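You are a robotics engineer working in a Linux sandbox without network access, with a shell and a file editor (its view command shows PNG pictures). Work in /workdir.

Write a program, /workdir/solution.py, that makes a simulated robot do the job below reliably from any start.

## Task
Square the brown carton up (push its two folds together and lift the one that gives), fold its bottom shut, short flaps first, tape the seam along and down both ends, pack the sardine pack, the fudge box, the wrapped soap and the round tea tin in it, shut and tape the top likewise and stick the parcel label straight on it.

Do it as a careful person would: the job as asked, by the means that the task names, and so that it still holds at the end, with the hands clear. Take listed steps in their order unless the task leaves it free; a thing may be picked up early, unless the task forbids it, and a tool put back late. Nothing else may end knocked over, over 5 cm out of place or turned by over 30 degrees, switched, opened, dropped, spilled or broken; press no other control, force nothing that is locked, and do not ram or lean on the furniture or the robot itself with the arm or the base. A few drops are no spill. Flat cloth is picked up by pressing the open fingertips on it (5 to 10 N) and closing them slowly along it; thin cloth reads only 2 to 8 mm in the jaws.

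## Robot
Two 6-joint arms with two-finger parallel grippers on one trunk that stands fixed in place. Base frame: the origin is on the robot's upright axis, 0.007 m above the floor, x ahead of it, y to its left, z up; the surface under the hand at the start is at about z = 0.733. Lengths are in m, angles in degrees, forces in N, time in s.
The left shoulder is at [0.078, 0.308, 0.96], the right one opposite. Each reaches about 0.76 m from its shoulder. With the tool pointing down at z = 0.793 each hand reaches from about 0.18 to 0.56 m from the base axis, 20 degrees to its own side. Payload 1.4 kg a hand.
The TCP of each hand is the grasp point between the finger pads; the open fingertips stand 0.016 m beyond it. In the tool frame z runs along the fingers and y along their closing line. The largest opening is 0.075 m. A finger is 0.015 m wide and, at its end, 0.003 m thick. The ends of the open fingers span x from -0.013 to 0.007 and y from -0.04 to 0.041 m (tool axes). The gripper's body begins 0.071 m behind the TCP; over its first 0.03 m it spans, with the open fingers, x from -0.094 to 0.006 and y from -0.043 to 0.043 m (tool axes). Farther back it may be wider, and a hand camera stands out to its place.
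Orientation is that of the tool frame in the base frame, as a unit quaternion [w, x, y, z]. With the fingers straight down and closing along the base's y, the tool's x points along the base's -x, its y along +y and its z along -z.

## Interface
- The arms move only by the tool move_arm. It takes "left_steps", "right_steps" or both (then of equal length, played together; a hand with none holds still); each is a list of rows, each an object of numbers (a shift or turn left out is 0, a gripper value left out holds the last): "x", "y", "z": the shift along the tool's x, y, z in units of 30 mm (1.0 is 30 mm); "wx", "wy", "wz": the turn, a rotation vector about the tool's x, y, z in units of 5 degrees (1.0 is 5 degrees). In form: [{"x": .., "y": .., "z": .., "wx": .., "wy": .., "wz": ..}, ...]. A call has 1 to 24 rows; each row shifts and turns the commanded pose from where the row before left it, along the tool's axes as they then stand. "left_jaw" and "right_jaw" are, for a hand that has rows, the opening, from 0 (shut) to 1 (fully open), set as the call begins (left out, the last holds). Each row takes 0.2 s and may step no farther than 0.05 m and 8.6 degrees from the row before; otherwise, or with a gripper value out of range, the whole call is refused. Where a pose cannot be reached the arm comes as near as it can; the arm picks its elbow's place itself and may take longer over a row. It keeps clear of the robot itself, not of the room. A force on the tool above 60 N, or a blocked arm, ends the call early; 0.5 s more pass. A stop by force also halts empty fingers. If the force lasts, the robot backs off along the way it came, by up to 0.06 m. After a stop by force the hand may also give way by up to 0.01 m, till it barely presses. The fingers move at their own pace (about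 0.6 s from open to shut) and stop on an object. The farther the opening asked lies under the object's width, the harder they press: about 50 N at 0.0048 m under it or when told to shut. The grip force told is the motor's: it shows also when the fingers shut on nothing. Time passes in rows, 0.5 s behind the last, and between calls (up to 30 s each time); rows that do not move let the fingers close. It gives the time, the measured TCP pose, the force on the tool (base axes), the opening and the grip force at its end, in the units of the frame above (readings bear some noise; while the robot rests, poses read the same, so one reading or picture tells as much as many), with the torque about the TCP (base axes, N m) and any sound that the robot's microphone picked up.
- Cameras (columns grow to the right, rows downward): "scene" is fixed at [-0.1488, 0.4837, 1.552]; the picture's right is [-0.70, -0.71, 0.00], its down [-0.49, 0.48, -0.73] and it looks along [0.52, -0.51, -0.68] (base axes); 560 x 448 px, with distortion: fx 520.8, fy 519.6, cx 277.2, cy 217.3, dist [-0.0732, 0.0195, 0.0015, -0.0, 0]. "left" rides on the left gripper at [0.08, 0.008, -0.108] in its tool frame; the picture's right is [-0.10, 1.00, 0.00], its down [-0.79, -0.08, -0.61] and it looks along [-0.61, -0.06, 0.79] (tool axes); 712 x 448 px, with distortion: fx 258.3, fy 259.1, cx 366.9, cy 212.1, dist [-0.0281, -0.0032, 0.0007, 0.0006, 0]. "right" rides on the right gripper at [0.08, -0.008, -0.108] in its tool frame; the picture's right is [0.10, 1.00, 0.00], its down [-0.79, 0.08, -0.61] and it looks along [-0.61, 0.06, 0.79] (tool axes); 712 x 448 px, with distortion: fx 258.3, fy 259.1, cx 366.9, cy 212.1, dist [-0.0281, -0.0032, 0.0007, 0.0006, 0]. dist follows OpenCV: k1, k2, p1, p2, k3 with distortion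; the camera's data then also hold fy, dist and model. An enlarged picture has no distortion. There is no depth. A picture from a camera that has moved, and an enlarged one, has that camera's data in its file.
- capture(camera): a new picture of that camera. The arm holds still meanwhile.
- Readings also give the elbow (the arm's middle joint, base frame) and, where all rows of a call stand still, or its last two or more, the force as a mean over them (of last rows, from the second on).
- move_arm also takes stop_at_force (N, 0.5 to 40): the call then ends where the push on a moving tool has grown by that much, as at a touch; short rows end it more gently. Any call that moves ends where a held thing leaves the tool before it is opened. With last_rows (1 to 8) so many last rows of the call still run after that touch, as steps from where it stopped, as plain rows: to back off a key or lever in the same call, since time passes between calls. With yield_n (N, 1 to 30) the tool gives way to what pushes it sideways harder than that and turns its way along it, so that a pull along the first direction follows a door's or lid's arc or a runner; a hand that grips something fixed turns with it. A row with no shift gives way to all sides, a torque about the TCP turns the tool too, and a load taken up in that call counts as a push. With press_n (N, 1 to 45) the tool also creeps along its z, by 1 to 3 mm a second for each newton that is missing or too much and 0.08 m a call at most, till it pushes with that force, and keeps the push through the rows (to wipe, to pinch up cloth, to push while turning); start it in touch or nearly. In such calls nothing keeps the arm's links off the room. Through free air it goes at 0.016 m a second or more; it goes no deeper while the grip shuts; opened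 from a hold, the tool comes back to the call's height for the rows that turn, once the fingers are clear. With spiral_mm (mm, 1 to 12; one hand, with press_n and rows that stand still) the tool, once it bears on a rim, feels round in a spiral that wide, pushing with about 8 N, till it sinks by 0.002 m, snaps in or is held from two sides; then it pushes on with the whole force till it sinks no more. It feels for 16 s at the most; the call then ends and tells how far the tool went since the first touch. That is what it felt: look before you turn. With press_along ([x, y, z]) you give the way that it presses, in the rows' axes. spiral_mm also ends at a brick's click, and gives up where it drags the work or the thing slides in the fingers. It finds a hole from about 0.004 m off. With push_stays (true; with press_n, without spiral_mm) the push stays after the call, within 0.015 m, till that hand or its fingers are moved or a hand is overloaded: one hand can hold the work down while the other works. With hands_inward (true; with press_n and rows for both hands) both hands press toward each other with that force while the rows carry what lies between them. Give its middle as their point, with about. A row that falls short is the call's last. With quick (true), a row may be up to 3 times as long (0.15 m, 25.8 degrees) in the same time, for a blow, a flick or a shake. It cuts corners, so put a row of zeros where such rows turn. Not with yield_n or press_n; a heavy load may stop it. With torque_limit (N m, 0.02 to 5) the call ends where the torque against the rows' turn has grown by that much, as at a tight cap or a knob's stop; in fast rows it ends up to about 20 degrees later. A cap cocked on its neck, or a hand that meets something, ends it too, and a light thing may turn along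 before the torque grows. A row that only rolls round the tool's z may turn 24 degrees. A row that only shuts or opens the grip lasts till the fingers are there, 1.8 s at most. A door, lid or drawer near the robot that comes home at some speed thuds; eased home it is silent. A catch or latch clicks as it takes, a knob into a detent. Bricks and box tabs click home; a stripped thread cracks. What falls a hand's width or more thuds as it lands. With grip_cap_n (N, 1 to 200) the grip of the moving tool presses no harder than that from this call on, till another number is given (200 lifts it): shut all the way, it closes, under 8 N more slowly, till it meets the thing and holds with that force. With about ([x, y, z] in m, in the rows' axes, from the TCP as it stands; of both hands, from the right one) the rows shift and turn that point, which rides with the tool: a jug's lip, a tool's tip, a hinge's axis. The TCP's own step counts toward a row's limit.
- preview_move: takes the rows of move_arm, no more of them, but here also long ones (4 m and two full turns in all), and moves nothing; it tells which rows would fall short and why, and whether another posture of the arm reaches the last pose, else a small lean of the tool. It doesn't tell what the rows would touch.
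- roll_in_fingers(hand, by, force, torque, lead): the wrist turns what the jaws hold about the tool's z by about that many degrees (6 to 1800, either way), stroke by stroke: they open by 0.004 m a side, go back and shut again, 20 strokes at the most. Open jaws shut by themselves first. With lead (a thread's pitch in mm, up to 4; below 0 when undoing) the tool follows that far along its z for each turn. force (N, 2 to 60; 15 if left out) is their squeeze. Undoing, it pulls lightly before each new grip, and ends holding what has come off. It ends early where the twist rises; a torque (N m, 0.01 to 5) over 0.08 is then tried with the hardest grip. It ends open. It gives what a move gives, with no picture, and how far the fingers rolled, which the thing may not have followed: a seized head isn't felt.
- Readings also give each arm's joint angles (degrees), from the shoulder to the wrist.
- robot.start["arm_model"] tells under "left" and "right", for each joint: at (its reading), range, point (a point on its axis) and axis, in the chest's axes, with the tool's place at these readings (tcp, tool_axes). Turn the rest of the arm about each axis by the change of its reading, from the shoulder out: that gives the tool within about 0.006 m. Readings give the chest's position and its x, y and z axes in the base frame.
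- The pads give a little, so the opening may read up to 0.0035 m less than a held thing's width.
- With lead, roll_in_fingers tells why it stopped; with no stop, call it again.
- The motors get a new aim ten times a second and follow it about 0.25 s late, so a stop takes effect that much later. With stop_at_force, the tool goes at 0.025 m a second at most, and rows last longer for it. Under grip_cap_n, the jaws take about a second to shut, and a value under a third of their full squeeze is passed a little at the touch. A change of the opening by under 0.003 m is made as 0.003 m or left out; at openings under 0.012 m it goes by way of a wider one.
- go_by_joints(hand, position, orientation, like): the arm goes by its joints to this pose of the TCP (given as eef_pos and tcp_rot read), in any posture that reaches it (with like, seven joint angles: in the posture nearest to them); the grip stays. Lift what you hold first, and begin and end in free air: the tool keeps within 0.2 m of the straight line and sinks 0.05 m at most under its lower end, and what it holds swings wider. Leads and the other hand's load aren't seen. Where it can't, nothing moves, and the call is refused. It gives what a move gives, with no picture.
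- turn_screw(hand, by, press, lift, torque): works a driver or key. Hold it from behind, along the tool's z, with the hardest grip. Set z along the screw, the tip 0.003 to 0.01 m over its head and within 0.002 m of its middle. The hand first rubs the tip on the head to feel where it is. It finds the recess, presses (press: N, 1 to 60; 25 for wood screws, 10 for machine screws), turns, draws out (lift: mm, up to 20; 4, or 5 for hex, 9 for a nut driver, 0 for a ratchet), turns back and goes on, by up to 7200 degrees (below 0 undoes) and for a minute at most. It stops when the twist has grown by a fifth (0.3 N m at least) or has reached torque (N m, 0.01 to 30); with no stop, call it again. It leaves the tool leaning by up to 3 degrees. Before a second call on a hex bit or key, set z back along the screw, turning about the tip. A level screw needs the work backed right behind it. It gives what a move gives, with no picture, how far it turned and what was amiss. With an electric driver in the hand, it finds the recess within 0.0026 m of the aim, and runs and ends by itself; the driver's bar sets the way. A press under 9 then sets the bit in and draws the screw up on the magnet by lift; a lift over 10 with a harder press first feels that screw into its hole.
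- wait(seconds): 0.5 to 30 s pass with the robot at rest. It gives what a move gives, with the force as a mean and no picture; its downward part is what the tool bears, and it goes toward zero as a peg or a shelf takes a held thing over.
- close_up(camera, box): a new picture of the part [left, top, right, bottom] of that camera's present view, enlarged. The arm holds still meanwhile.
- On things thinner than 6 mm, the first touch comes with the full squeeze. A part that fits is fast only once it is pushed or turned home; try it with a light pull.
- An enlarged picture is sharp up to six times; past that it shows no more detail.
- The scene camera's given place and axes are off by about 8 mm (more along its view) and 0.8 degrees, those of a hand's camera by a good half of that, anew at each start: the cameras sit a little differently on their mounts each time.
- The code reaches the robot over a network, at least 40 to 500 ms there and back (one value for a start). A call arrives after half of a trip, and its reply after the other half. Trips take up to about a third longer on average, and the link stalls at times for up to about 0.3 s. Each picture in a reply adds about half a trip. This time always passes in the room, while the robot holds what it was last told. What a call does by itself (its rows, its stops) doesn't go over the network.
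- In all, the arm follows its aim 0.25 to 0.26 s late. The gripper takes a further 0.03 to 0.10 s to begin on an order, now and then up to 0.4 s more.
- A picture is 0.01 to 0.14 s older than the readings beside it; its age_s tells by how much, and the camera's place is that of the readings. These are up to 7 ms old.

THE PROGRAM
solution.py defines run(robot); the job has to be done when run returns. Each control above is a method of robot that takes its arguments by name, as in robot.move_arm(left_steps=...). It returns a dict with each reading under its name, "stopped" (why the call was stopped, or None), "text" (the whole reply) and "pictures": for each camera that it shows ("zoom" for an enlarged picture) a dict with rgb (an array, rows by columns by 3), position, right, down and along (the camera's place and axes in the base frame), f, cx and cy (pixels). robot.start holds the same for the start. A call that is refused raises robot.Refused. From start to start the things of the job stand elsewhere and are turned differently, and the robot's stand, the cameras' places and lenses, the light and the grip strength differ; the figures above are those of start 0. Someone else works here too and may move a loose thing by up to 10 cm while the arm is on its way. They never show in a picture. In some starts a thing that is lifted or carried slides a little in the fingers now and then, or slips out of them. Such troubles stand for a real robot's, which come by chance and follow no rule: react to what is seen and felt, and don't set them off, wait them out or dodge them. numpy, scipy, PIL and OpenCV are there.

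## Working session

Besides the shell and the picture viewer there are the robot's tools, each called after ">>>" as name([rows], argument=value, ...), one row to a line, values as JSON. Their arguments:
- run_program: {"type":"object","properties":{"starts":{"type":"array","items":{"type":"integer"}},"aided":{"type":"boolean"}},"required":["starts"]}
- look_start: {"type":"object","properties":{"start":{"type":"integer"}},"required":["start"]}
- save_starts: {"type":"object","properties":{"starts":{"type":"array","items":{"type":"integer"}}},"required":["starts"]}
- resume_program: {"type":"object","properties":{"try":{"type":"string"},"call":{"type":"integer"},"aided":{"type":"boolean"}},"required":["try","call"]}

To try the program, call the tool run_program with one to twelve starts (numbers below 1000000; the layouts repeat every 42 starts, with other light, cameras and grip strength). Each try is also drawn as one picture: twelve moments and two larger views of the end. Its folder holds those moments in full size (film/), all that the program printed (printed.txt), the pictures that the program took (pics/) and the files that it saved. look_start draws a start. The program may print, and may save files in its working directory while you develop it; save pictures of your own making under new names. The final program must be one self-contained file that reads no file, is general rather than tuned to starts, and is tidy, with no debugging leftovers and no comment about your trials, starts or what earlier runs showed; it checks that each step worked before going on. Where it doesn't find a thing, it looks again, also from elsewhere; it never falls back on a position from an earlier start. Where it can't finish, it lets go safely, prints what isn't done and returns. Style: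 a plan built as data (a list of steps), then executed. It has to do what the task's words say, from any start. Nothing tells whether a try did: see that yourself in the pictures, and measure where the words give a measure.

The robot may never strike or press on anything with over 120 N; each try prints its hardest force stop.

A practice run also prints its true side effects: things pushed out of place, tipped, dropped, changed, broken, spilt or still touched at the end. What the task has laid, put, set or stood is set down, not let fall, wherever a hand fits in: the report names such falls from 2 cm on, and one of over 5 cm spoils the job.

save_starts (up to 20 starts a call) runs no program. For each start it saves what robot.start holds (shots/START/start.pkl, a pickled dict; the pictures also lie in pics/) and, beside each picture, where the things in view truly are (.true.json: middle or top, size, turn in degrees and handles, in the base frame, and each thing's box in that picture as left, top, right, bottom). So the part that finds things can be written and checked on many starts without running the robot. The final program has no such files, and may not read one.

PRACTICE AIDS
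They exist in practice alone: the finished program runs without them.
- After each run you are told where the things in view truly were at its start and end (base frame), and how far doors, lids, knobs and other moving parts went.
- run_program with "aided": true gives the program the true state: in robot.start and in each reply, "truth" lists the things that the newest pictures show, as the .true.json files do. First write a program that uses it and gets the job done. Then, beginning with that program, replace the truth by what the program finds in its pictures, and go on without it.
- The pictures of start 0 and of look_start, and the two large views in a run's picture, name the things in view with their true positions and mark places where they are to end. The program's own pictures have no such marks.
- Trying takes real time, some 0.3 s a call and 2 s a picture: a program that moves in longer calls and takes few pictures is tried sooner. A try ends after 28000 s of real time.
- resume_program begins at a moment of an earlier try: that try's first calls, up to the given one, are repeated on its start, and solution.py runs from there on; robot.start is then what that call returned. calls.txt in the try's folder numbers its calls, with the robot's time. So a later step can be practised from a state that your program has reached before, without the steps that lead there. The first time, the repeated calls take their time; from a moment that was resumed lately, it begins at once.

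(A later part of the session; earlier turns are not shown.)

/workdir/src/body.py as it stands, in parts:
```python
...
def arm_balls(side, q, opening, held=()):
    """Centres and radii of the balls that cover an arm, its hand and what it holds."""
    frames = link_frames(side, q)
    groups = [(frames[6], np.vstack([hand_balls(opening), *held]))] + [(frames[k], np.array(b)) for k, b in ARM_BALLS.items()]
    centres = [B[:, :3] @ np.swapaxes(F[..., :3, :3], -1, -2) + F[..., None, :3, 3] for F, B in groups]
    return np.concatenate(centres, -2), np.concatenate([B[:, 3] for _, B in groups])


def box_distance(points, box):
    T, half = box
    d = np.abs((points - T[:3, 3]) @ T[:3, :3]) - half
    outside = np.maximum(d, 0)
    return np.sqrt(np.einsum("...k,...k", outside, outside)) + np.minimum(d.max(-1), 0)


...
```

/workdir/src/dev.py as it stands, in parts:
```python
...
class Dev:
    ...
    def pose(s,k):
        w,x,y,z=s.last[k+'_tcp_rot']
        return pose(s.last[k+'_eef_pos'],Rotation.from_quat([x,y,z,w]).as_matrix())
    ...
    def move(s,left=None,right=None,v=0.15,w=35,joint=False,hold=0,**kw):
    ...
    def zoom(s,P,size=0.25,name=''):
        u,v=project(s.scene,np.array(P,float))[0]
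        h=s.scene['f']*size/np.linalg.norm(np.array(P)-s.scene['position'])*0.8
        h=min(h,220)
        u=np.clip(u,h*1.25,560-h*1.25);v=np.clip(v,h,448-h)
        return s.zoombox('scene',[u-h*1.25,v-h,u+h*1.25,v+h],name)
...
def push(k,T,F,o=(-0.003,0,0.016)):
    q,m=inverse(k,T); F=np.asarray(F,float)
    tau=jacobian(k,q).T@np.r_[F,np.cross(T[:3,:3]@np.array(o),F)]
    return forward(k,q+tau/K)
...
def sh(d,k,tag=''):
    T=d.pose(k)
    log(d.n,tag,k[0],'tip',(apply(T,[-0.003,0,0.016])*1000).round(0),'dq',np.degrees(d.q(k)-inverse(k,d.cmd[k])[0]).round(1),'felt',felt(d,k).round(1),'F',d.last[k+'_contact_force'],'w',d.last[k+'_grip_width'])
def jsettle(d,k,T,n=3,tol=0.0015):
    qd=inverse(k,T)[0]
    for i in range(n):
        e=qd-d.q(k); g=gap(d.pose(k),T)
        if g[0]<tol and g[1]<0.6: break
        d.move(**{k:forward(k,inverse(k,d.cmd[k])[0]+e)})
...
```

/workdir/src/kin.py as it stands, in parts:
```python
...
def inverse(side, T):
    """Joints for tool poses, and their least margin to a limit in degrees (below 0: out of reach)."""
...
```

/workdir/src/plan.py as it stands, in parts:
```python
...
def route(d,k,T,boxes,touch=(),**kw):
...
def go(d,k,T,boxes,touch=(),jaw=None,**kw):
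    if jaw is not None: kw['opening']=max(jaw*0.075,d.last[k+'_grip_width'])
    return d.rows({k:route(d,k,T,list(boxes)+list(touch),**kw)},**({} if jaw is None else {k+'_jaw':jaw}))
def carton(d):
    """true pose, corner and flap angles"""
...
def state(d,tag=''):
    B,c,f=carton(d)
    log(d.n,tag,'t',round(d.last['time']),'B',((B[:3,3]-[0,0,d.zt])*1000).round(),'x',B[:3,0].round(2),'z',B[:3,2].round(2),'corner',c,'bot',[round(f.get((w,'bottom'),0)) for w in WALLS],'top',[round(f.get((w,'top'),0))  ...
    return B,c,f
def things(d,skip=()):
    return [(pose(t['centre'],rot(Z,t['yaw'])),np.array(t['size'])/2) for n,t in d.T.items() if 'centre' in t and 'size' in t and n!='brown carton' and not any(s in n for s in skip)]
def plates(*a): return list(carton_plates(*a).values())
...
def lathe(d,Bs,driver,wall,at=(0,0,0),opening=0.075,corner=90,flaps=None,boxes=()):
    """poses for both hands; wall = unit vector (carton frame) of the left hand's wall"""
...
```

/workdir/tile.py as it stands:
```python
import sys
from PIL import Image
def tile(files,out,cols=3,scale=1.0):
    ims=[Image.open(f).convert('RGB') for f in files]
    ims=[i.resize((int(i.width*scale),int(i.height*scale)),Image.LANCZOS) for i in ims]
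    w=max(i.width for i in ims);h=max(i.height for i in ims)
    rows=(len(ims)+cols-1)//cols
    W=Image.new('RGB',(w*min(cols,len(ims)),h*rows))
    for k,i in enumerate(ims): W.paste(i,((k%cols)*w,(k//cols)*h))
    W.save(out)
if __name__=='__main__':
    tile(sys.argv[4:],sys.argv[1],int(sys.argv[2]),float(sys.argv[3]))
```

```bash
cd /workdir && cat src/body.py src/plan.py; cat dry.py; cat L.sh; echo ------; cat runs/018_start9/solution.py; echo -----; cat solution.py
```

```text
from kin import *

TIP = np.array([-0.003, 0.0, 0.016])
ARM_BALLS = {1: [(0, 0, 0.13, 0.042), (0, 0, 0.2, 0.042)],
             2: [(0, 0, 0, 0.055), (0.06, 0, 0.06, 0.045), (0.12, 0, 0.06, 0.038), (0.18, 0, 0.06, 0.038)],
             3: [(0, 0, 0, 0.045), (0.03, 0, 0.05, 0.035), (0.074, 0, 0.06, 0.037)]}
TRUNK = [(pose([0.0, 0, 0.86]), (0.15, 0.38, 0.025)), (pose([0, 0, 1.2]), (0.05, 0.05, 0.4))]


def hand_balls(opening):
    """Balls (x, y, z, radius) in the tool frame that cover a hand."""
    balls = []
    for s in (0.0, 0.2, 0.45, 0.7, 0.95):
        r = 0.0015 + 0.011 * s
        for x in np.linspace(0.005 - r, -0.010 - 0.078 * s + r, 2 + (s > 0.5)):
            balls += [(x, side * (opening / 2 + r), 0.0145 - 0.078 * s, r) for side in (1, -1)]
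    balls += [(x, y, -0.085, 0.016) for x in (-0.008, -0.044, -0.080) for y in (-0.029, 0.029)]
    balls += [(-0.044, 0, z, 0.032) for z in (-0.12, -0.15, -0.175)]
    return np.array(balls + [(0.01, 0, -0.124, 0.008), (0.045, 0, -0.122, 0.008), (0.088, 0, -0.118, 0.018)])


def arm_balls(side, q, opening, held=()):
    """Centres and radii of the balls that cover an arm, its hand and what it holds."""
    frames = link_frames(side, q)
    groups = [(frames[6], np.vstack([hand_balls(opening), *held]))] + [(frames[k], np.array(b)) for k, b in ARM_BALLS.items()]
    centres = [B[:, :3] @ np.swapaxes(F[..., :3, :3], -1, -2) + F[..., None, :3, 3] for F, B in groups]
    return np.concatenate(centres, -2), np.concatenate([B[:, 3] for _, B in groups])


def box_distance(points, box):
    T, half = box
    d = np.abs((points - T[:3, 3]) @ T[:3, :3]) - half
    outside = np.maximum(d, 0)
    return np.sqrt(np.einsum("...k,...k", outside, outside)) + np.minimum(d.max(-1), 0)


def tool_turns():
    """An even spread of tool orientations, from level to straight down."""
    n = np.arange(200) + 0.5
    z = 0.1 - 1.1 * n / len(n)
    ways = np.c_[np.sqrt(1 - z * z) * np.cos(2.39996 * n), np.sqrt(1 - z * z) * np.sin(2.39996 * n), z]
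    return np.concatenate([axes(way, X) @ rot(Z, np.arange(0, 360, 20)) for way in ways])


ANY_TURN = tool_turns()

# The carton's frame: origin in its middle, x along the seam, z towards its top. Sizes are to the walls' middles.
LENGTH, WIDTH, HEIGHT, FLAP, CARD = 0.244, 0.174, 0.101, 0.085, 0.004
WALLS = ("left", "back", "right", "front")
ENDS = {"top": 1, "bottom": -1}


def carton_plates(B, corner=90.0, flaps=None):
    """Walls and flaps as boxes, each with x along the crease, y outward and z away from the middle or the crease."""
    u = rot(Z, 180 - corner) @ X
    along, across = (LENGTH - CARD) * X, (WIDTH - CARD) * u
    plates = {}
    for wall, middle, span in zip(WALLS, (along, across, -along, -across), (-across, along, across, -along)):
        W = B @ pose(middle / 2, axes(Z, span)) @ pose(CARD / 2 * Y)
        half, rim = np.linalg.norm(span) / 2, HEIGHT / 2 - 0.0035 * (wall in ("left", "right"))
        plates[wall] = W, (half, CARD / 2, rim)
        for end, s in ENDS.items():
            crease = W @ pose(s * rim * Z, axes(s * Z, y=Y) @ rot(X, (flaps or {}).get((wall, end), 0.0)))
            plates[wall, end] = crease @ pose(FLAP / 2 * Z), (half - 0.002, CARD / 2, FLAP / 2)
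    return plates
"""development planner on top of Dev"""
from dev import *
from body import *
def shortfall(d,k,Q,boxes,touch=(),opening=None,held=(),other=True):
    """how badly each joint vector lacks clearance (0 good, 1 touching)"""
    if opening is None: opening=d.last[k+'_grip_width']
    P,r=arm_balls(k,Q,opening,held)
    H=hand_balls(opening); far=np.ones(len(r)); far[:len(H)]=0.016-H[:,2]
    want=np.clip(0.3*far,0.002,0.025)
    bad=((1-(P[...,2]-r-d.zt)/want)*(far>0.01)).max(-1)
    for b in list(boxes)+TRUNK: bad=np.maximum(bad,(1-(box_distance(P,b)-r)/0.025).max(-1))
    for b in touch: bad=np.maximum(bad,((1-(box_distance(P,b)-r)/want)*(far>0.01)).max(-1))
    if other is not False:
        o=SIDES[k=='left']; qo=d.q(o) if other is True else inverse(o,other)[0]
        Po,ro=arm_balls(o,qo,d.last[o+'_grip_width'],getattr(d,'held',{}).get(o,())); m=r>0.006; mo=ro>0.006
        D=np.linalg.norm(P[...,m,None,:]-Po[mo],axis=-1)-r[m,None]-ro[mo]
        bad=np.maximum(bad,1-D.min((-1,-2))/0.03)
    return np.maximum(bad,0)
def choose(d,k,pts,boxes,touch,turns=ANY_TURN,prefer=0,o=TIP,near=0.02,**kw):
    """one orientation for a fingertip stroke; touch = list (per point) of boxes"""
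    cost=np.zeros(len(turns))+prefer; Q=[]; M=[]
    for p in pts:
        q,m=inverse(k,pose(p-turns@o,turns)); Q.append(q); M.append(m)
    m=np.min(M,0); cost+=np.maximum(0,1-m/20)**2*2+10*(m<2)+near*((Q[0]-d.q(k))**2).sum(-1)
    ix=np.argsort(cost)[:min(900,max(20,(m>0).sum()))]
    bad=np.max([shortfall(d,k,q[ix],boxes,t,**kw) for q,t in zip(Q,touch)],0)
    j=np.argmin(cost[ix]+3*bad**2); i=ix[j]
    log('   choose',k,'margin',m[i].round(),'bad',bad[j].round(2),'z',turns[i][:,2].round(2),'x',turns[i][:,0].round(2),'q',np.degrees(Q[0][i]).round())
    return turns[i]
def route(d,k,T,boxes,touch=(),**kw):
    a,b=inverse(k,d.cmd[k])[0],inverse(k,T)[0]; rng=np.random.default_rng(0)
    ends=shortfall(d,k,np.array([a,b]),boxes,touch,**kw)
    u=np.linspace(0,1,25)[:,None]
    allow=np.maximum(ends[0]*np.clip(1.3-4*u[:,0],0,1),ends[1]*np.clip(1.3-4*(1-u[:,0]),0,1))
    def paths(V): return a+u*(b-a)+3*u*(1-u)**2*V[:,None,0]+3*u*u*(1-u)*V[:,None,1]
    def cost(V):
        Q=paths(V); bad=np.maximum(shortfall(d,k,Q,boxes,touch,**kw)-allow,0)
        lim=np.maximum(0,np.maximum(LOW[k]-Q,Q-HIGH[k])).sum((1,2))+np.maximum(0,np.abs(Q[...,4])-max(1.3,abs(a[4]),abs(b[4]))).sum(1)+np.maximum(0,np.radians(-70)-Q[...,2]).sum(1)
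        return (bad**2).sum(1)*5+20*lim,np.linalg.norm(np.diff(Q,axis=1)*[1,1,1,.5,.5,.3],axis=2).sum(1)
    best=np.zeros((2,6))
    if cost(best[None])[0][0]>0.05:
        for it,s in enumerate((1,0.7,1,0.5,0.5,0.3,0.2,0.1)):
            V=best*rng.uniform(0.6,1,(80,1,1))+rng.normal(size=(80,2,6))*s*rng.uniform(0.2,1,(80,1,1)); V[0]=best
            c,l=cost(V); i=np.argmin(c+l); best=V[i]
            if c[i]<0.05 and it>2: break
        if c[i]>0.3: log('   route',k,'cost',c[i].round(2),l[i].round(2),ends.round(2))
    u=np.linspace(0,1,101)[:,None]; Q=paths(best[None])[0]; F=forward(k,Q)
    step=[max(g[0]/0.04,g[1]/8,np.abs(q1-q0).max()/0.2) for g,q0,q1 in zip(map(gap,F,F[1:]),Q,Q[1:])]; s=np.r_[0,np.cumsum(step)]
    u=np.interp(np.linspace(0,s[-1],int(s[-1]*1.02)+2)[1:],s,u[:,0])[:,None]
    return list(forward(k,paths(best[None])[0]))
def go(d,k,T,boxes,touch=(),jaw=None,**kw):
    if jaw is not None: kw['opening']=max(jaw*0.075,d.last[k+'_grip_width'])
    return d.rows({k:route(d,k,T,list(boxes)+list(touch),**kw)},**({} if jaw is None else {k+'_jaw':jaw}))
def carton(d):
    """true pose, corner and flap angles"""
    T=d.T; ws=[(T[w+' wall']['n'],T[w+' wall']['now'] if w!='back' else 180-T[w+' wall']['now']) for w in ('left','right','back') if w+' wall' in T]
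    corner=max(ws)[1]; flaps={(w,e):T[f'{w} {e} flap']['now'] for w in WALLS for e in ENDS if f'{w} {e} flap' in T}
    P=carton_plates(np.eye(4),corner,flaps); A=[];B=[];n=[]
    for k,(M,h) in P.items():
        name='brown carton' if k=='front' else k+' wall' if isinstance(k,str) else f'{k[0]} {k[1]} flap'
        if name in T: A.append(M[:3,3]);B.append(T[name]['centre']);n.append(T[name]['n'])
    m=np.array(n)==max(n); A=np.array(A)[m];B=np.array(B)[m]
    R=Rotation.align_vectors(B-B.mean(0),A-A.mean(0))[0].as_matrix()
    return pose(B.mean(0)-R@A.mean(0),R),corner,flaps
def state(d,tag=''):
    B,c,f=carton(d)
    log(d.n,tag,'t',round(d.last['time']),'B',((B[:3,3]-[0,0,d.zt])*1000).round(),'x',B[:3,0].round(2),'z',B[:3,2].round(2),'corner',c,'bot',[round(f.get((w,'bottom'),0)) for w in WALLS],'top',[round(f.get((w,'top'),0)) for w in WALLS])
    return B,c,f
def things(d,skip=()):
    return [(pose(t['centre'],rot(Z,t['yaw'])),np.array(t['size'])/2) for n,t in d.T.items() if 'centre' in t and 'size' in t and n!='brown carton' and not any(s in n for s in skip)]
def plates(*a): return list(carton_plates(*a).values())
def track(d,k,cands,boxes,touch,prefer=None,start=0.02,**kw):
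    """one pose per waypoint out of the candidates, by dynamic programming"""
    prev=d.q(k)[None]; total=np.zeros(1); back=[]; keep=[]; info=[]
    for i,(T,t) in enumerate(zip(cands,touch)):
        q,m=inverse(k,T); c=np.maximum(0,1-m/20)**2*2+10*(m<2)+(0 if prefer is None else prefer[i])
        ix=np.argsort(c)[:min(700,max(5,(m>0).sum()))]; q=q[ix]; bad=shortfall(d,k,q,boxes,t,**kw)
        D=(q*q).sum(1)[:,None]+(prev*prev).sum(1)-2*q@prev.T
        D=total+D*(3 if i else start); back.append(D.argmin(1)); total=D.min(1)+c[ix]+3*bad**2; prev=q; keep.append(T[ix]); info.append(np.c_[m[ix],bad])
    j=total.argmin(); out=[]; I=[]
    for b,T,f in zip(back[::-1],keep[::-1],info[::-1]): out.insert(0,T[j]); I.insert(0,f[j]); j=b[j]
    I=np.array(I); log('   track',k,'margins',I[:,0].round(),'bad',I[:,1].round(1),'z',out[0][:3,2].round(2),out[-1][:3,2].round(2))
    return out
def lathe(d,Bs,driver,wall,at=(0,0,0),opening=0.075,corner=90,flaps=None,boxes=()):
    """poses for both hands; wall = unit vector (carton frame) of the left hand's wall"""
    n=np.array(wall,float); half=abs(n@[LENGTH,WIDTH,0])/2+0.002; spread=np.cross(Z,n); out={}
    touch=[plates(B,corner,flaps) for B in Bs]
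    for k in SIDES:
        m=n*SIGN[k]; p=m*half+at
        if k==driver:
            R=np.concatenate([axes(-m,y=s*spread)@rot(Y,np.arange(-66,67,3)) for s in (1,-1)])
            out[k]=track(d,k,[B@pose(p-R@TIP,R) for B in Bs],boxes,touch,opening=opening,other=False)
        else:
            out[k]=track(d,k,[pose(apply(B,p)-ANY_TURN@TIP,ANY_TURN) for B in Bs],boxes,touch,prefer=[2*(1+ANY_TURN[:,:,2]@(B[:3,:3]@m))**2 for B in Bs],opening=0,other=False,start=0.3)
    return out
def pinch(F,lean,sgn,depth=0.02,off=0):
    return F@pose([off,0,FLAP/2-depth],rot(Y,lean)@axes(-Z,y=sgn*Y))
def cam_mount(k):
    s=SIGN[k]; return pose([0.08,0.008*s,-0.108],axes([-.61,-.06*s,.79],x=[-.1*s,1,0]))
def view(d,k,eye,at,off=15,boxes=(),**kw):
    """tool pose whose camera is at eye and sees 'at' off degrees above the picture's middle"""
    R=axes(np.array(at)-eye,X)@rot(Z,np.arange(0,360,5))@rot(X,-off)
    T=pose(eye,R)@inv(cam_mount(k)); q,m=inverse(k,T)
    i=np.argmax(np.minimum(m,20)-30*shortfall(d,k,q,boxes,**kw)**2-0.5*np.abs(q[:,5])); log('   view',k,m[i].round(),np.degrees(q[i]).round()); return T[i]
"""dry-run solution.py against an ideal robot: only reach is checked"""
import sys,os,pickle,json; sys.path.insert(0,'/workdir/src'); sys.path.insert(0,'/workdir')
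import dev; from dev import *
st=pickle.load(open(f'/workdir/shots/{sys.argv[1]}/start.pkl','rb'))
st['truth']=[t for c in ('scene','left','right') for t in json.load(open(f'/workdir/shots/{sys.argv[1]}/pics/000_{c}.true.json'))['things']]
class Fake: start=st
os.makedirs('/tmp/dry',exist_ok=True); os.chdir('/tmp/dry'); open('log.txt','w')
oi=Dev.__init__
def init(s,robot,state=None):
    if state: robot.start={}
    oi(s,robot,state)
Dev.__init__=init
def call(s,name,**k):
    s.n+=1
    for h in SIDES:
        T=s.cmd[h]; x,y,z,w=Rotation.from_matrix(T[:3,:3]).as_quat(); q=np.degrees(inverse(h,T)[0]); g=-SIGN[h]
        s.last[h+'_eef_pos']=T[:3,3]; s.last[h+'_tcp_rot']=[w,x,y,z]; s.last[h+'_joint angles']=[g*q[0],q[1],0,q[2]+90,q[3],90-g*q[4],g*q[5]]
    return dict(stopped=None,text='',pictures=dict(st['pictures'],zoom=st['pictures']['scene']))
Dev.call=call; Dev.save=lambda s:0; Dev.keep=lambda s,p,n:p
import solution; solution.run(Fake())
print('dry:',[l.strip() for l in open('log.txt') if 'REACH' in l])
#!/bin/bash
# show log of the last run and tile its shots: L.sh cols scale pattern
R=$(ls -d /workdir/runs/* | sort -V | tail -1); echo $R; cat $R/log.txt 2>/dev/null | cut -c1-${W:-260}; tail -5 $R/printed.txt 2>/dev/null| cut -c1-300
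F=$(ls $R/s[0-9]*${3}*.png 2>/dev/null | sort -V)
[ -n "$F" ] && python3 /workdir/tile.py /workdir/v/a.png ${1:-3} ${2:-1} $F && echo $F | sed "s#$R/##g"
------
import sys; sys.path.insert(0,'/workdir/src')
from plan import *
def run(robot):
    d=Dev(robot,'009_start9/st35.pkl'); d.zt=zt=0.74
    B,c,f=state(d); W=things(d)+[(pose([0.72,-0.1,0.87]),(0.097,0.21,0.13))]
    p0=B[:3,3]; p1=np.array([0.41,-0.14,zt+0.185]); ax=B[:3,0]
    Bs=[B,pose(p1-[0,0,0.03],B[:3,:3])]+[pose(p1,rot(Z,a/90*15)@rot(ax,a)@B[:3,:3]) for a in (15,30,45,60,75,90)]
    Bs+=[pose([0.41,-0.14,zt+0.133],Bs[-1][:3,:3])]
    H=lathe(d,Bs,'left',X,boxes=W); d.H=H; d.Bs=Bs
    go(d,'left',pose(0.03*ax)@H['left'][0],W,plates(B,c,f),jaw=1); state(d)
    jsettle(d,'left',pose(0.01*ax)@H['left'][0]); state(d)
    d.move(left=H['left'][0],right=H['right'][0],v=0.06); state(d)
    def hold(i,F): return {k:push(k,H[k][i],-SIGN[k]*F*Bs[i][:3,0]+0.7*Z) for k in SIDES}
    d.move(**hold(0,9),v=0.05); state(d); sh(d,'left'); sh(d,'right'); d.zoom(p1-[0,0,0.05],0.3)
    for i in range(1,len(Bs)):
        d.move(**hold(i,9),v=0.08,w=25); state(d,i)
        if i in (1,4,7,8): sh(d,'left'); sh(d,'right'); d.zoom(p1-[0,0,0.05],0.3)
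    d.move(**hold(-1,0),v=0.05); state(d)
    d.move(**{k:pose(SIGN[k]*0.04*Bs[-1][:3,0])@H[k][-1] for k in SIDES},v=0.05); state(d);  d.zoom(p1-[0,0,0.05],0.3)
-----
import sys; sys.path.insert(0,'/workdir/src')
from plan import *
def run(robot):
    d=Dev(robot,'023_start9/st35.pkl'); d.zt=zt=0.74
    B,c,f=state(d); R=axes([0.35,-0.5,-0.8],[-0.74,0.55,-0.38])
    def top(a,u=0.0): return base+ex*(u-0.17*np.cos(np.radians(a)))+Z*(0.004+0.17*np.sin(np.radians(a)))
    for t in (8,30):
        F0=carton_plates(B,c)['front'][0]; ex=unit(B[:3,0]*[1,1,0]); base=np.r_[F0[:2,3],zt+0.004]
        if c<130:
            d.move(left=tip(top(c)+0.02*Z,R))
            d.move(left=[push('left',tip(top(a),R),-7*Z+ex*2) for a in np.linspace(c,138,6)],v=0.08); state(d)
        d.call('wait',seconds=t)
        d.move(left=[tip(top(a),R) for a in np.linspace(135,100,5)]+[tip(top(95)+0.03*Z,R)],v=0.08); B,c,f=state(d,'free')
        for i in range(2): d.call('wait',seconds=5); B,c,f=state(d,'free'); d.save()
        if c>86: break
    d.zoom(B[:3,3],0.3)
```

```bash
cd /workdir
ls runs/024_start9 runs/024_start9/film; cat runs/024_start9/log.txt; cat runs/009_start9/solution.py; cat runs/023_start9/solution.py
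```

```text
runs/024_start9:
calls.txt
film
film.png
log.txt
pics
printed.txt
s040_zscene.pkl
s040_zscene.png
solution.py
st37.pkl
st38.pkl
st39.pkl
st40.pkl

runs/024_start9/film:
00_44s.png
01_51s.png
02_51s.png
03_57s.png
04_57s.png
05_66s.png
06_66s.png
07_75s.png
08_75s.png
09_80s.png
10_80s.png
11_81s.png
35  t 57 B [434. -22.  64.] x [0.11 0.99 0.  ] z [ 0.99 -0.11 -0.  ] corner 135.0 bot [0, 0, 0, 1] top [1, 0, 0, 0]
37 free t 69 B [438. -87.  89.] x [0.13 0.99 0.  ] z [ 0.99 -0.13 -0.  ] corner 94.0 bot [0, 0, 0, 1] top [1, 0, 0, 0]
38 free t 75 B [437. -88.  89.] x [0.13 0.99 0.  ] z [ 0.99 -0.13 -0.  ] corner 92.9 bot [0, 0, 0, 1] top [1, 0, 0, 0]
39 free t 80 B [437. -88.  89.] x [0.13 0.99 0.  ] z [ 0.99 -0.13 -0.  ] corner 92.9 bot [0, 0, 0, 1] top [1, 0, 0, 0]
import sys; sys.path.insert(0,'/workdir/src')
from dev import *
def run(robot):
    d=Dev(robot,'006_start9/st9.pkl'); C=d.C; ey=C[:3,1]
    def hand(k,y,z,tilt):
        return C@tip([0,y,z],rot(X,-SIGN[k]*tilt)@axes(-Z,-X))
    L=hand('left',0.122,0.003,30); R=hand('right',-0.292,0.004,25)
    d.move(left=push('left',L,-6*ey-5*Z),right=push('right',R,4*ey-3*Z),v=0.07); sh(d,'left'); sh(d,'right')
    for f in (20,28,34,40,46):
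        d.move(left=push('left',L,-0.6*f*ey-0.45*f*Z),right=push('right',hand('right',-0.290,0.008,25),f*ey+2*Z),v=0.07,hold=1); sh(d,'left',f); sh(d,'right'); d.angles()
        if d.T['left wall']['now']>6: break
    def arc(a,f,fl,r=0.168):
        t=math.radians(a)
        R=hand('right',-0.122-r*math.cos(t),-0.005+r*math.sin(t),25+min(a,90)*0.15)
        u=C[:3,:3]@unit([0,0.24+r*math.cos(t),-r*math.sin(t)])
        d.move(left=push('left',hand('left',0.122,0.003,30+max(0,a-80)*0.6),-fl*ey-(3+0.5*fl)*Z),right=push('right',R,f*u+2*Z),v=0.06); sh(d,'right',a); d.angles()
    for a,f,fl in ((12,24,14),(25,16,8),(40,11,5),(60,9,4),(75,8,3),(90,8,3)):
        if a>d.T['left wall']['now']: arc(a,f,fl)
    d.zoom(apply(C,[0,-0.0,0.05]),0.28)
    if d.T['left wall']['now']<60: return
    for a in (85,75,65,55): arc(a,0,2)
    d.zoom(apply(C,[0,-0.0,0.05]),0.28)
    for a in (75,90,105,120): arc(a,8,2)
    d.zoom(apply(C,[0,-0.0,0.05]),0.28)
    for a in (110,95,80,65): arc(a,0,2)
    d.zoom(apply(C,[0,-0.0,0.05]),0.28)
    d.call('wait',seconds=10); d.angles(); d.save()
import sys; sys.path.insert(0,'/workdir/src')
from plan import *
def run(robot):
    d=Dev(robot,'009_start9/st30.pkl'); d.zt=zt=0.74
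    B,c,f=state(d); W=things(d)+[(pose([0.74,-0.1,0.87]),(0.097,0.21,0.13))]
    d.move(left=d.by('left',[-0.02,0.09,0.07])); B,c,f=state(d)
    F0=carton_plates(B,c)['front'][0]; ex=unit(B[:3,0]*[1,1,0]); base=np.r_[F0[:2,3],zt+0.004]
    def top(a,u=0.0): return base+ex*(u-0.17*np.cos(np.radians(a)))+Z*(0.004+0.17*np.sin(np.radians(a)))
    def tube(a): return plates(pose((top(a)+base)/2,axes(np.cross(ex,Z),ex)),a)
    R=choose(d,'left',[top(c),top(150)],W,[tube(c),tube(150)],prefer=(1+ANY_TURN[:,2,2])**2*3)
    go(d,'left',tip(top(c)+0.03*Z,R),W,plates(B,c,f)); state(d)
    d.move(left=push('left',tip(top(c),R),-7*Z),v=0.06); state(d)
    d.move(right=d.by('right',[0,-0.12,0.04])); state(d,'right off')
    now=c
    for goal in (140,150,158,165):
        d.move(left=[push('left',tip(top(a),R),-7*Z+ex*(2 if a<120 else 0)) for a in np.linspace(now,goal,6)[:-1]]+[push('left',tip(top(goal),R),-4*Z)],v=0.08); state(d,goal); sh(d,'left')
        d.move(left=[tip(top(a),R) for a in np.linspace(goal,100,5)]+[tip(top(95)+0.03*Z,R)],v=0.08); B,now,f=state(d,'free')
        d.call('wait',seconds=5); B,now,f=state(d,'free'); d.save()
        if now>86: break
        F0=carton_plates(B,now)['front'][0]; ex=unit(B[:3,0]*[1,1,0]); base=np.r_[F0[:2,3],zt+0.004]
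        d.move(left=tip(top(now)+0.02*Z,R))
    d.zoom(B[:3,3],0.3)
```

View /workdir/start0/pics/000_scene.png

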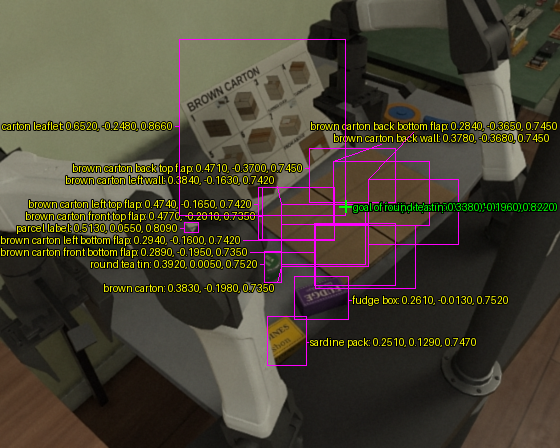

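View /workdir/runs/024_start9/s040_zscene.png

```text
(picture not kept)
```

View /workdir/runs/024_start9/film.png

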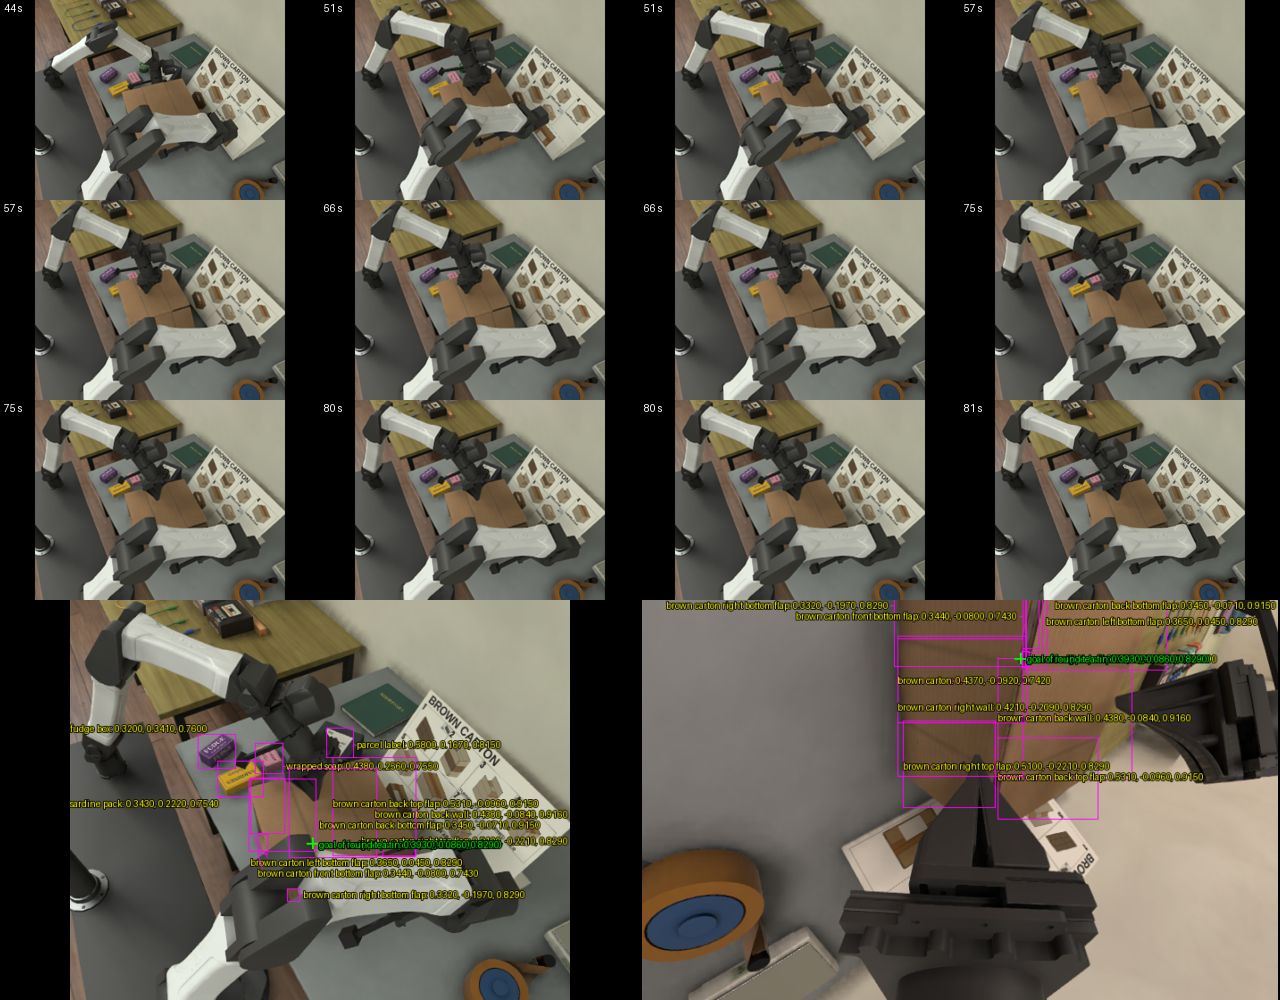

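```bash
cd /workdir && cat > solution.py <<'E'
import sys; sys.path.insert(0,'/workdir/src')
from plan import *
def run(robot):
    d=Dev(robot,'024_start9/st39.pkl'); d.zt=zt=0.74
    B,c,f=state(d); d.W=W=things(d)+[(pose([0.74,-0.1,0.87]),(0.097,0.21,0.13))]
    p0=B[:3,3]; p1=np.array([0.42,-0.12,zt+0.185]); ax=B[:3,0]
    Bs=[B,pose(p1-[0,0,0.03],B[:3,:3])]+[pose(p1,rot(Z,a/90*15)@rot(ax,a)@B[:3,:3]) for a in (15,30,45,60,75,90)]
    Bs+=[pose([0.42,-0.12,zt+0.133],Bs[-1][:3,:3])]
    H=lathe(d,Bs,'left',X,boxes=W); d.H=H; d.Bs=Bs
    for k in SIDES:
        go(d,k,pose(SIGN[k]*0.035*ax)@H[k][0],W,plates(B,c,f),jaw=1 if k=='left' else 0); state(d)
        jsettle(d,k,pose(SIGN[k]*0.015*ax)@H[k][0]); state(d)
    def hold(i,F): return {k:push(k,H[k][i],-SIGN[k]*F*Bs[i][:3,0]+0.7*Z) for k in SIDES}
    d.move(**hold(0,9),v=0.05); state(d); sh(d,'left'); sh(d,'right'); d.zoom(p1-[0,0,0.05],0.3)
    for i in range(1,len(Bs)):
        d.move(**hold(i,9),v=0.08,w=25); state(d,i)
        if i in (1,4,7,8): sh(d,'left'); sh(d,'right'); d.zoom(p1-[0,0,0.05],0.3)
    d.move(**hold(-1,0),v=0.05); state(d)
    d.move(**{k:pose(SIGN[k]*0.04*Bs[-1][:3,0])@H[k][-1] for k in SIDES},v=0.05); state(d);  d.zoom(p1-[0,0,0.05],0.3)
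E
python3 dry.py 9; grep -E "track|route" /tmp/dry/log.txt
```

```text
dry: []
   track left margins [ 4. 13. 22. 15.  7. 11. 23. 27. 28.] bad [1. 0. 0. 0. 0. 0. 0. 0. 0.] z [ 0.13 -0.99 -0.  ] [ 0.12 -0.98 -0.16]
   track right margins [25. 19. 19. 18. 18. 18. 18. 18. 18.] bad [0. 0. 0. 0. 0. 0. 0. 0. 0.] z [ 0.05  0.9  -0.44] [ 0.18  0.93 -0.32]
```

>>> resume_program(try="024_start9", call=39, aided=true)

```text
start 9: the program crashed; ended at 88 s after 2 calls; force stops 0; side effects: gift carton back top is still touched; picture: runs/025_start9/film.png
truly, at the start (base frame, m): brown carton middle [0.442, -0.023, 0.742], turned -98.0 degrees; sardine pack middle [0.343, 0.222, 0.754], turned -174.0 degrees; brown carton inside top [0.398, -0.016, 0.829], turned -98.0 degrees; fudge box middle [0.32, 0.341, 0.76], turned 26.0 degrees; wrapped soap middle [0.438, 0.256, 0.755], turned -89.0 degrees; round tea tin middle [0.519, 0.308, 0.76], turned -158.0 degrees; parcel label middle [0.58, 0.167, 0.815], turned -56.0 degrees; brown carton front bottom flap middle [0.349, -0.01, 0.742], turned to 0.0 degrees (shut 90.0, open 0.0); brown carton left bottom flap middle [0.358, 0.025, 0.749], turned to 0.0 degrees (shut 90.0, open 0.0); brown carton back bottom flap middle [0.325, -0.178, 0.752], turned to 0.0 degrees (shut 90.0, open 0.0); brown carton right bottom flap middle [0.324, -0.213, 0.745], turned to -0.0 degrees (shut 90.0, open 0.0); brown carton left wall middle [0.447, 0.012, 0.749], turned to 2.0 degrees (shut 90.0, open 0.0); brown carton back wall middle [0.418, -0.191, 0.752], turned to 178.0 degrees (shut 90.0, open 0.0); brown carton right wall middle [0.413, -0.226, 0.745], turned to 2.0 degrees (shut 90.0, open 0.0);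 label feeder middle [0.601, 0.181, 0.778], turned -56.0 degrees; brown carton front top flap middle [0.535, -0.036, 0.742], turned to 0.0 degrees (shut 90.0, open 0.0)
truly, at the end (base frame, m): sardine pack middle [0.343, 0.222, 0.754], turned -174.0 degrees; fudge box middle [0.32, 0.341, 0.76], turned 26.0 degrees; wrapped soap middle [0.438, 0.256, 0.755], turned -89.0 degrees; round tea tin middle [0.519, 0.308, 0.76], turned -158.0 degrees; parcel label middle [0.58, 0.167, 0.815], turned -56.0 degrees; brown carton left top flap middle [0.55, 0.059, 0.814], turned to -1.3 degrees (shut 90.0, open 0.0); brown carton left wall middle [0.462, 0.072, 0.816], turned to 121.6 degrees (shut 90.0, open 0.0); brown carton back top flap middle [0.542, -0.019, 0.886], turned to 5.0 degrees (shut 90.0, open 0.0); brown carton back wall middle [0.45, -0.004, 0.891], turned to 58.4 degrees (shut 90.0, open 0.0); brown carton right wall middle [0.423, -0.168, 0.818], turned to 121.6 degrees (shut 90.0, open 0.0); label feeder middle [0.601, 0.182, 0.778], turned -56.0 degrees; brown carton right top flap middle [0.512, -0.182, 0.817], turned to -0.0 degrees (shut 90.0, open 0.0); brown carton left bottom flap middle [0.373, 0.086, 0.817], turned to 0.0 degrees (shut 90.0, open 0.0); brown carton right bottom flap middle [0.334, -0.154, 0.818], turned to -0.0 degrees (shut 90.0, open 0.0); brown carton back bottom flap middle [0.357, 0.011, 0.892], turned to 0.0 degrees (shut 90.0, open 0.0); brown carton front top flap middle [0.527, -0.107, 0.743], turned to 1.3 degrees (shut 90.0, open 0.0)
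truly, parts that move: brown carton front bottom flap turns from 90 (shut) to 0 (open) degrees: 0 at the start, 0 to 0.8 on the way, 0.8 at the end; brown carton left bottom flap turns from 90 (shut) to 0 (open) degrees: 0 at the start, 0 to 0 on the way, 0 at the end; brown carton back bottom flap turns from 90 (shut) to 0 (open) degrees: 0 at the start, 0 to 0 on the way, 0 at the end; brown carton right bottom flap turns from 90 (shut) to 0 (open) degrees: -0 at the start, -0 to -0 on the way, -0 at the end; brown carton left wall turns from 90 (shut) to 0 (open) degrees: 2 at the start, 2 to 135 on the way, 121.6 at the end; brown carton back wall turns from 90 (shut) to 0 (open) degrees: 178 at the start, 45 to 178 on the way, 58.4 at the end; brown carton right wall turns from 90 (shut) to 0 (open) degrees: 2 at the start, 2 to 135 on the way, 121.6 at the end; brown carton front top flap turns from 90 (shut) to 0 (open) degrees: 0 at the start, 0 to 1.7 on the way, 1.3 at the end
Traceback (most recent call last):
  File "solution.py", line 12, in run
    jsettle(d,k,pose(SIGN[k]*0.015*ax)@H[k][0]); state(d)
    ~~~~~~~^^^^^^^^^^^^^^^^^^^^^^^^^^^^^^^^^^^^
  File "/workdir/src/dev.py", line 141, in jsettle
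    d.move(**{k:forward(k,inverse(k,d.cmd[k])[0]+e)})
    ~~~~~~^^^^^^^^^^^^^^^^^^^^^^^^^^^^^^^^^^^^^^^^^^^
  File "/workdir/src/dev.py", line 88, in move
    return s.rows(paths,**kw)
           ~~~~~~^^^^^^^^^^^^
  File "/workdir/src/dev.py", line 54, in rows
    if m<-3 and type(s.r).__name__!='Fake': raise SystemError('reach')
                                            ^^^^^^^^^^^^^^^^^^^^^^^^^^
SystemError: reach
```

```bash
cd /workdir && ./L.sh 3 0.8
```

```text
/workdir/runs/025_start9
39  t 80 B [438. -88.  89.] x [0.13 0.99 0.  ] z [ 0.99 -0.13 -0.  ] corner 92.9 bot [0, 0, 0, 1] top [1, 0, 0, 0]
   track left margins [ 4. 13. 22. 15.  7. 11. 23. 27. 28.] bad [1. 0. 0. 0. 0. 0. 0. 0. 0.] z [ 0.13 -0.99 -0.  ] [ 0.12 -0.98 -0.16]
   track right margins [25. 19. 19. 18. 18. 18. 18. 18. 18.] bad [0. 0. 0. 0. 0. 0. 0. 0. 0.] z [ 0.05  0.9  -0.44] [ 0.18  0.93 -0.32]
40  t 86 B [442. -48.  77.] x [0.16 0.99 0.  ] z [ 0.99 -0.16 -0.01] corner 120.8 bot [0, 0, 0, 1] top [-5, 13, 0, 2]
  call 41 move_arm stopped in row 4 (left hand): the arm was blocked (hand on something outside); the commanded pose is now the measured one []
  OUT OF REACH 41 left -5.0 [ -9.  66.  18. -84. -74. -90.]
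           ~~~~~~^^^^^^^^^^^^
  File "/workdir/src/dev.py", line 54, in rows
    if m<-3 and type(s.r).__name__!='Fake': raise SystemError('reach')
                                            ^^^^^^^^^^^^^^^^^^^^^^^^^^
SystemError: reach
```

View /workdir/v/a.png

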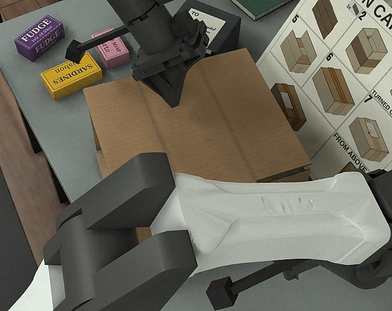

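View /workdir/runs/025_start9/film.png

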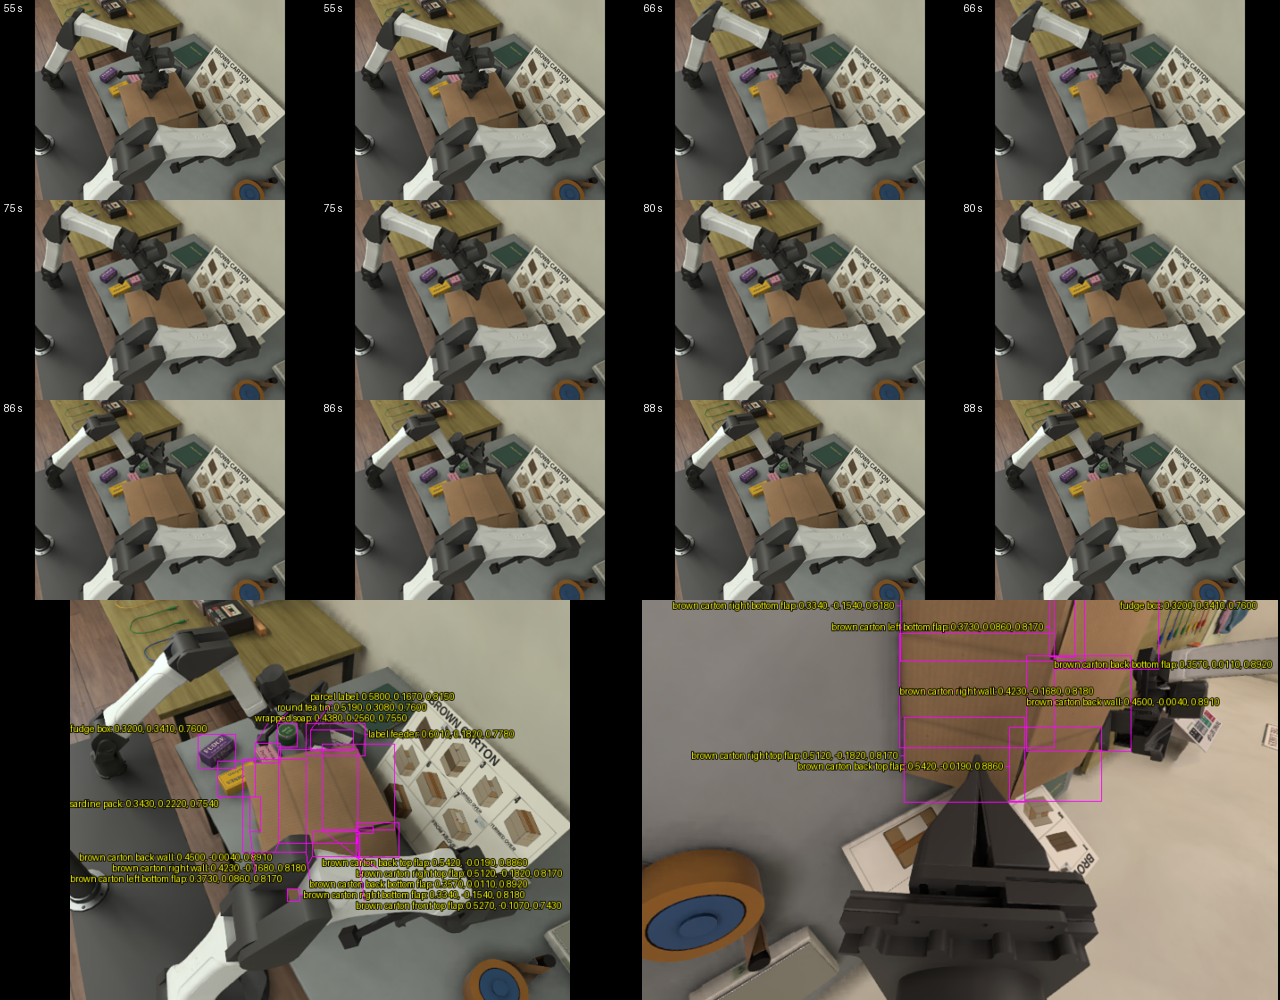

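```bash
cd /workdir && cat > /tmp/t.py <<'E'
import sys,pickle; sys.path.insert(0,'/workdir/src')
from plan import *
class D(Dev):
    def __init__(s,f): s.__dict__.update(pickle.load(open('/workdir/runs/'+f,'rb')))
a=D('024_start9/st39.pkl'); b=D('025_start9/st40.pkl'); a.zt=.74
print(np.degrees(a.q('left')).round(),np.degrees(b.q('left')).round(),np.degrees(inverse('left',b.cmd['left'])[0]).round())
B,c,f=carton(a)
P=route(a,'left',b.cmd['left'],b.W+plates(B,c,f),opening=.075)
for T in P:
    q=inverse('left',T)[0]; Pb,r=arm_balls('left',q,.075)
    print(np.degrees(q).round(),T[:3,3].round(3),[round(1000*min((box_distance(Pb,x)-r).min() for x in L)) for L in (plates(B,c,f),b.W)],round(1000*((Pb[:,2]-r).min()-.74)))
E
python3 /tmp/t.py
```

```text
[-42.  28. -11.  35.  -9.  -6.] [ -3.  59.  13. -93. -67. -95.] [ -6.  66.  18. -84. -77. -90.]
[-41.  29. -10.  28. -13.  -9.] [ 0.43  -0.077  0.966] [23, 147] 201
[-40.  29.  -9.  21. -18. -12.] [ 0.44  -0.094  0.978] [34, 140] 212
[-38.  29.  -7.  13. -24. -14.] [ 0.449 -0.107  0.995] [49, 135] 227
[-37.  29.  -6.   5. -29. -17.] [ 0.457 -0.115  1.016] [59, 132] 237
[-35.  29.  -5.  -4. -34. -21.] [ 0.466 -0.117  1.039] [66, 132] 243
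[-33.  29.  -4. -13. -40. -26.] [ 0.474 -0.113  1.065] [75, 135] 252
[-30.  29.  -3. -24. -47. -32.] [ 0.482 -0.1    1.089] [84, 137] 261
[-26.  31.  -2. -35. -54. -39.] [ 0.49  -0.077  1.102] [86, 130] 264
[-22.  34.  -0. -46. -60. -48.] [ 0.499 -0.047  1.094] [76, 113] 253
[-18.  38.   2. -55. -64. -56.] [ 0.507 -0.02   1.067] [65, 86] 230
[-15.  41.   4. -61. -67. -62.] [0.511 0.001 1.035] [61, 55] 205
[-13.  45.   6. -66. -70. -68.] [0.511 0.019 1.   ] [43, 40] 180
[-11.  49.   8. -70. -71. -73.] [0.507 0.035 0.965] [11, 44] 155
[-10.  53.  11. -74. -73. -77.] [0.499 0.05  0.929] [3, 54] 131
[ -8.  57.  13. -78. -74. -82.] [0.488 0.063 0.894] [16, 28] 94
[ -7.  62.  16. -81. -76. -86.] [0.473 0.075 0.86 ] [21, -7] 59
[ -6.  66.  18. -84. -77. -90.] [0.454 0.085 0.829] [31, -9] 27
```

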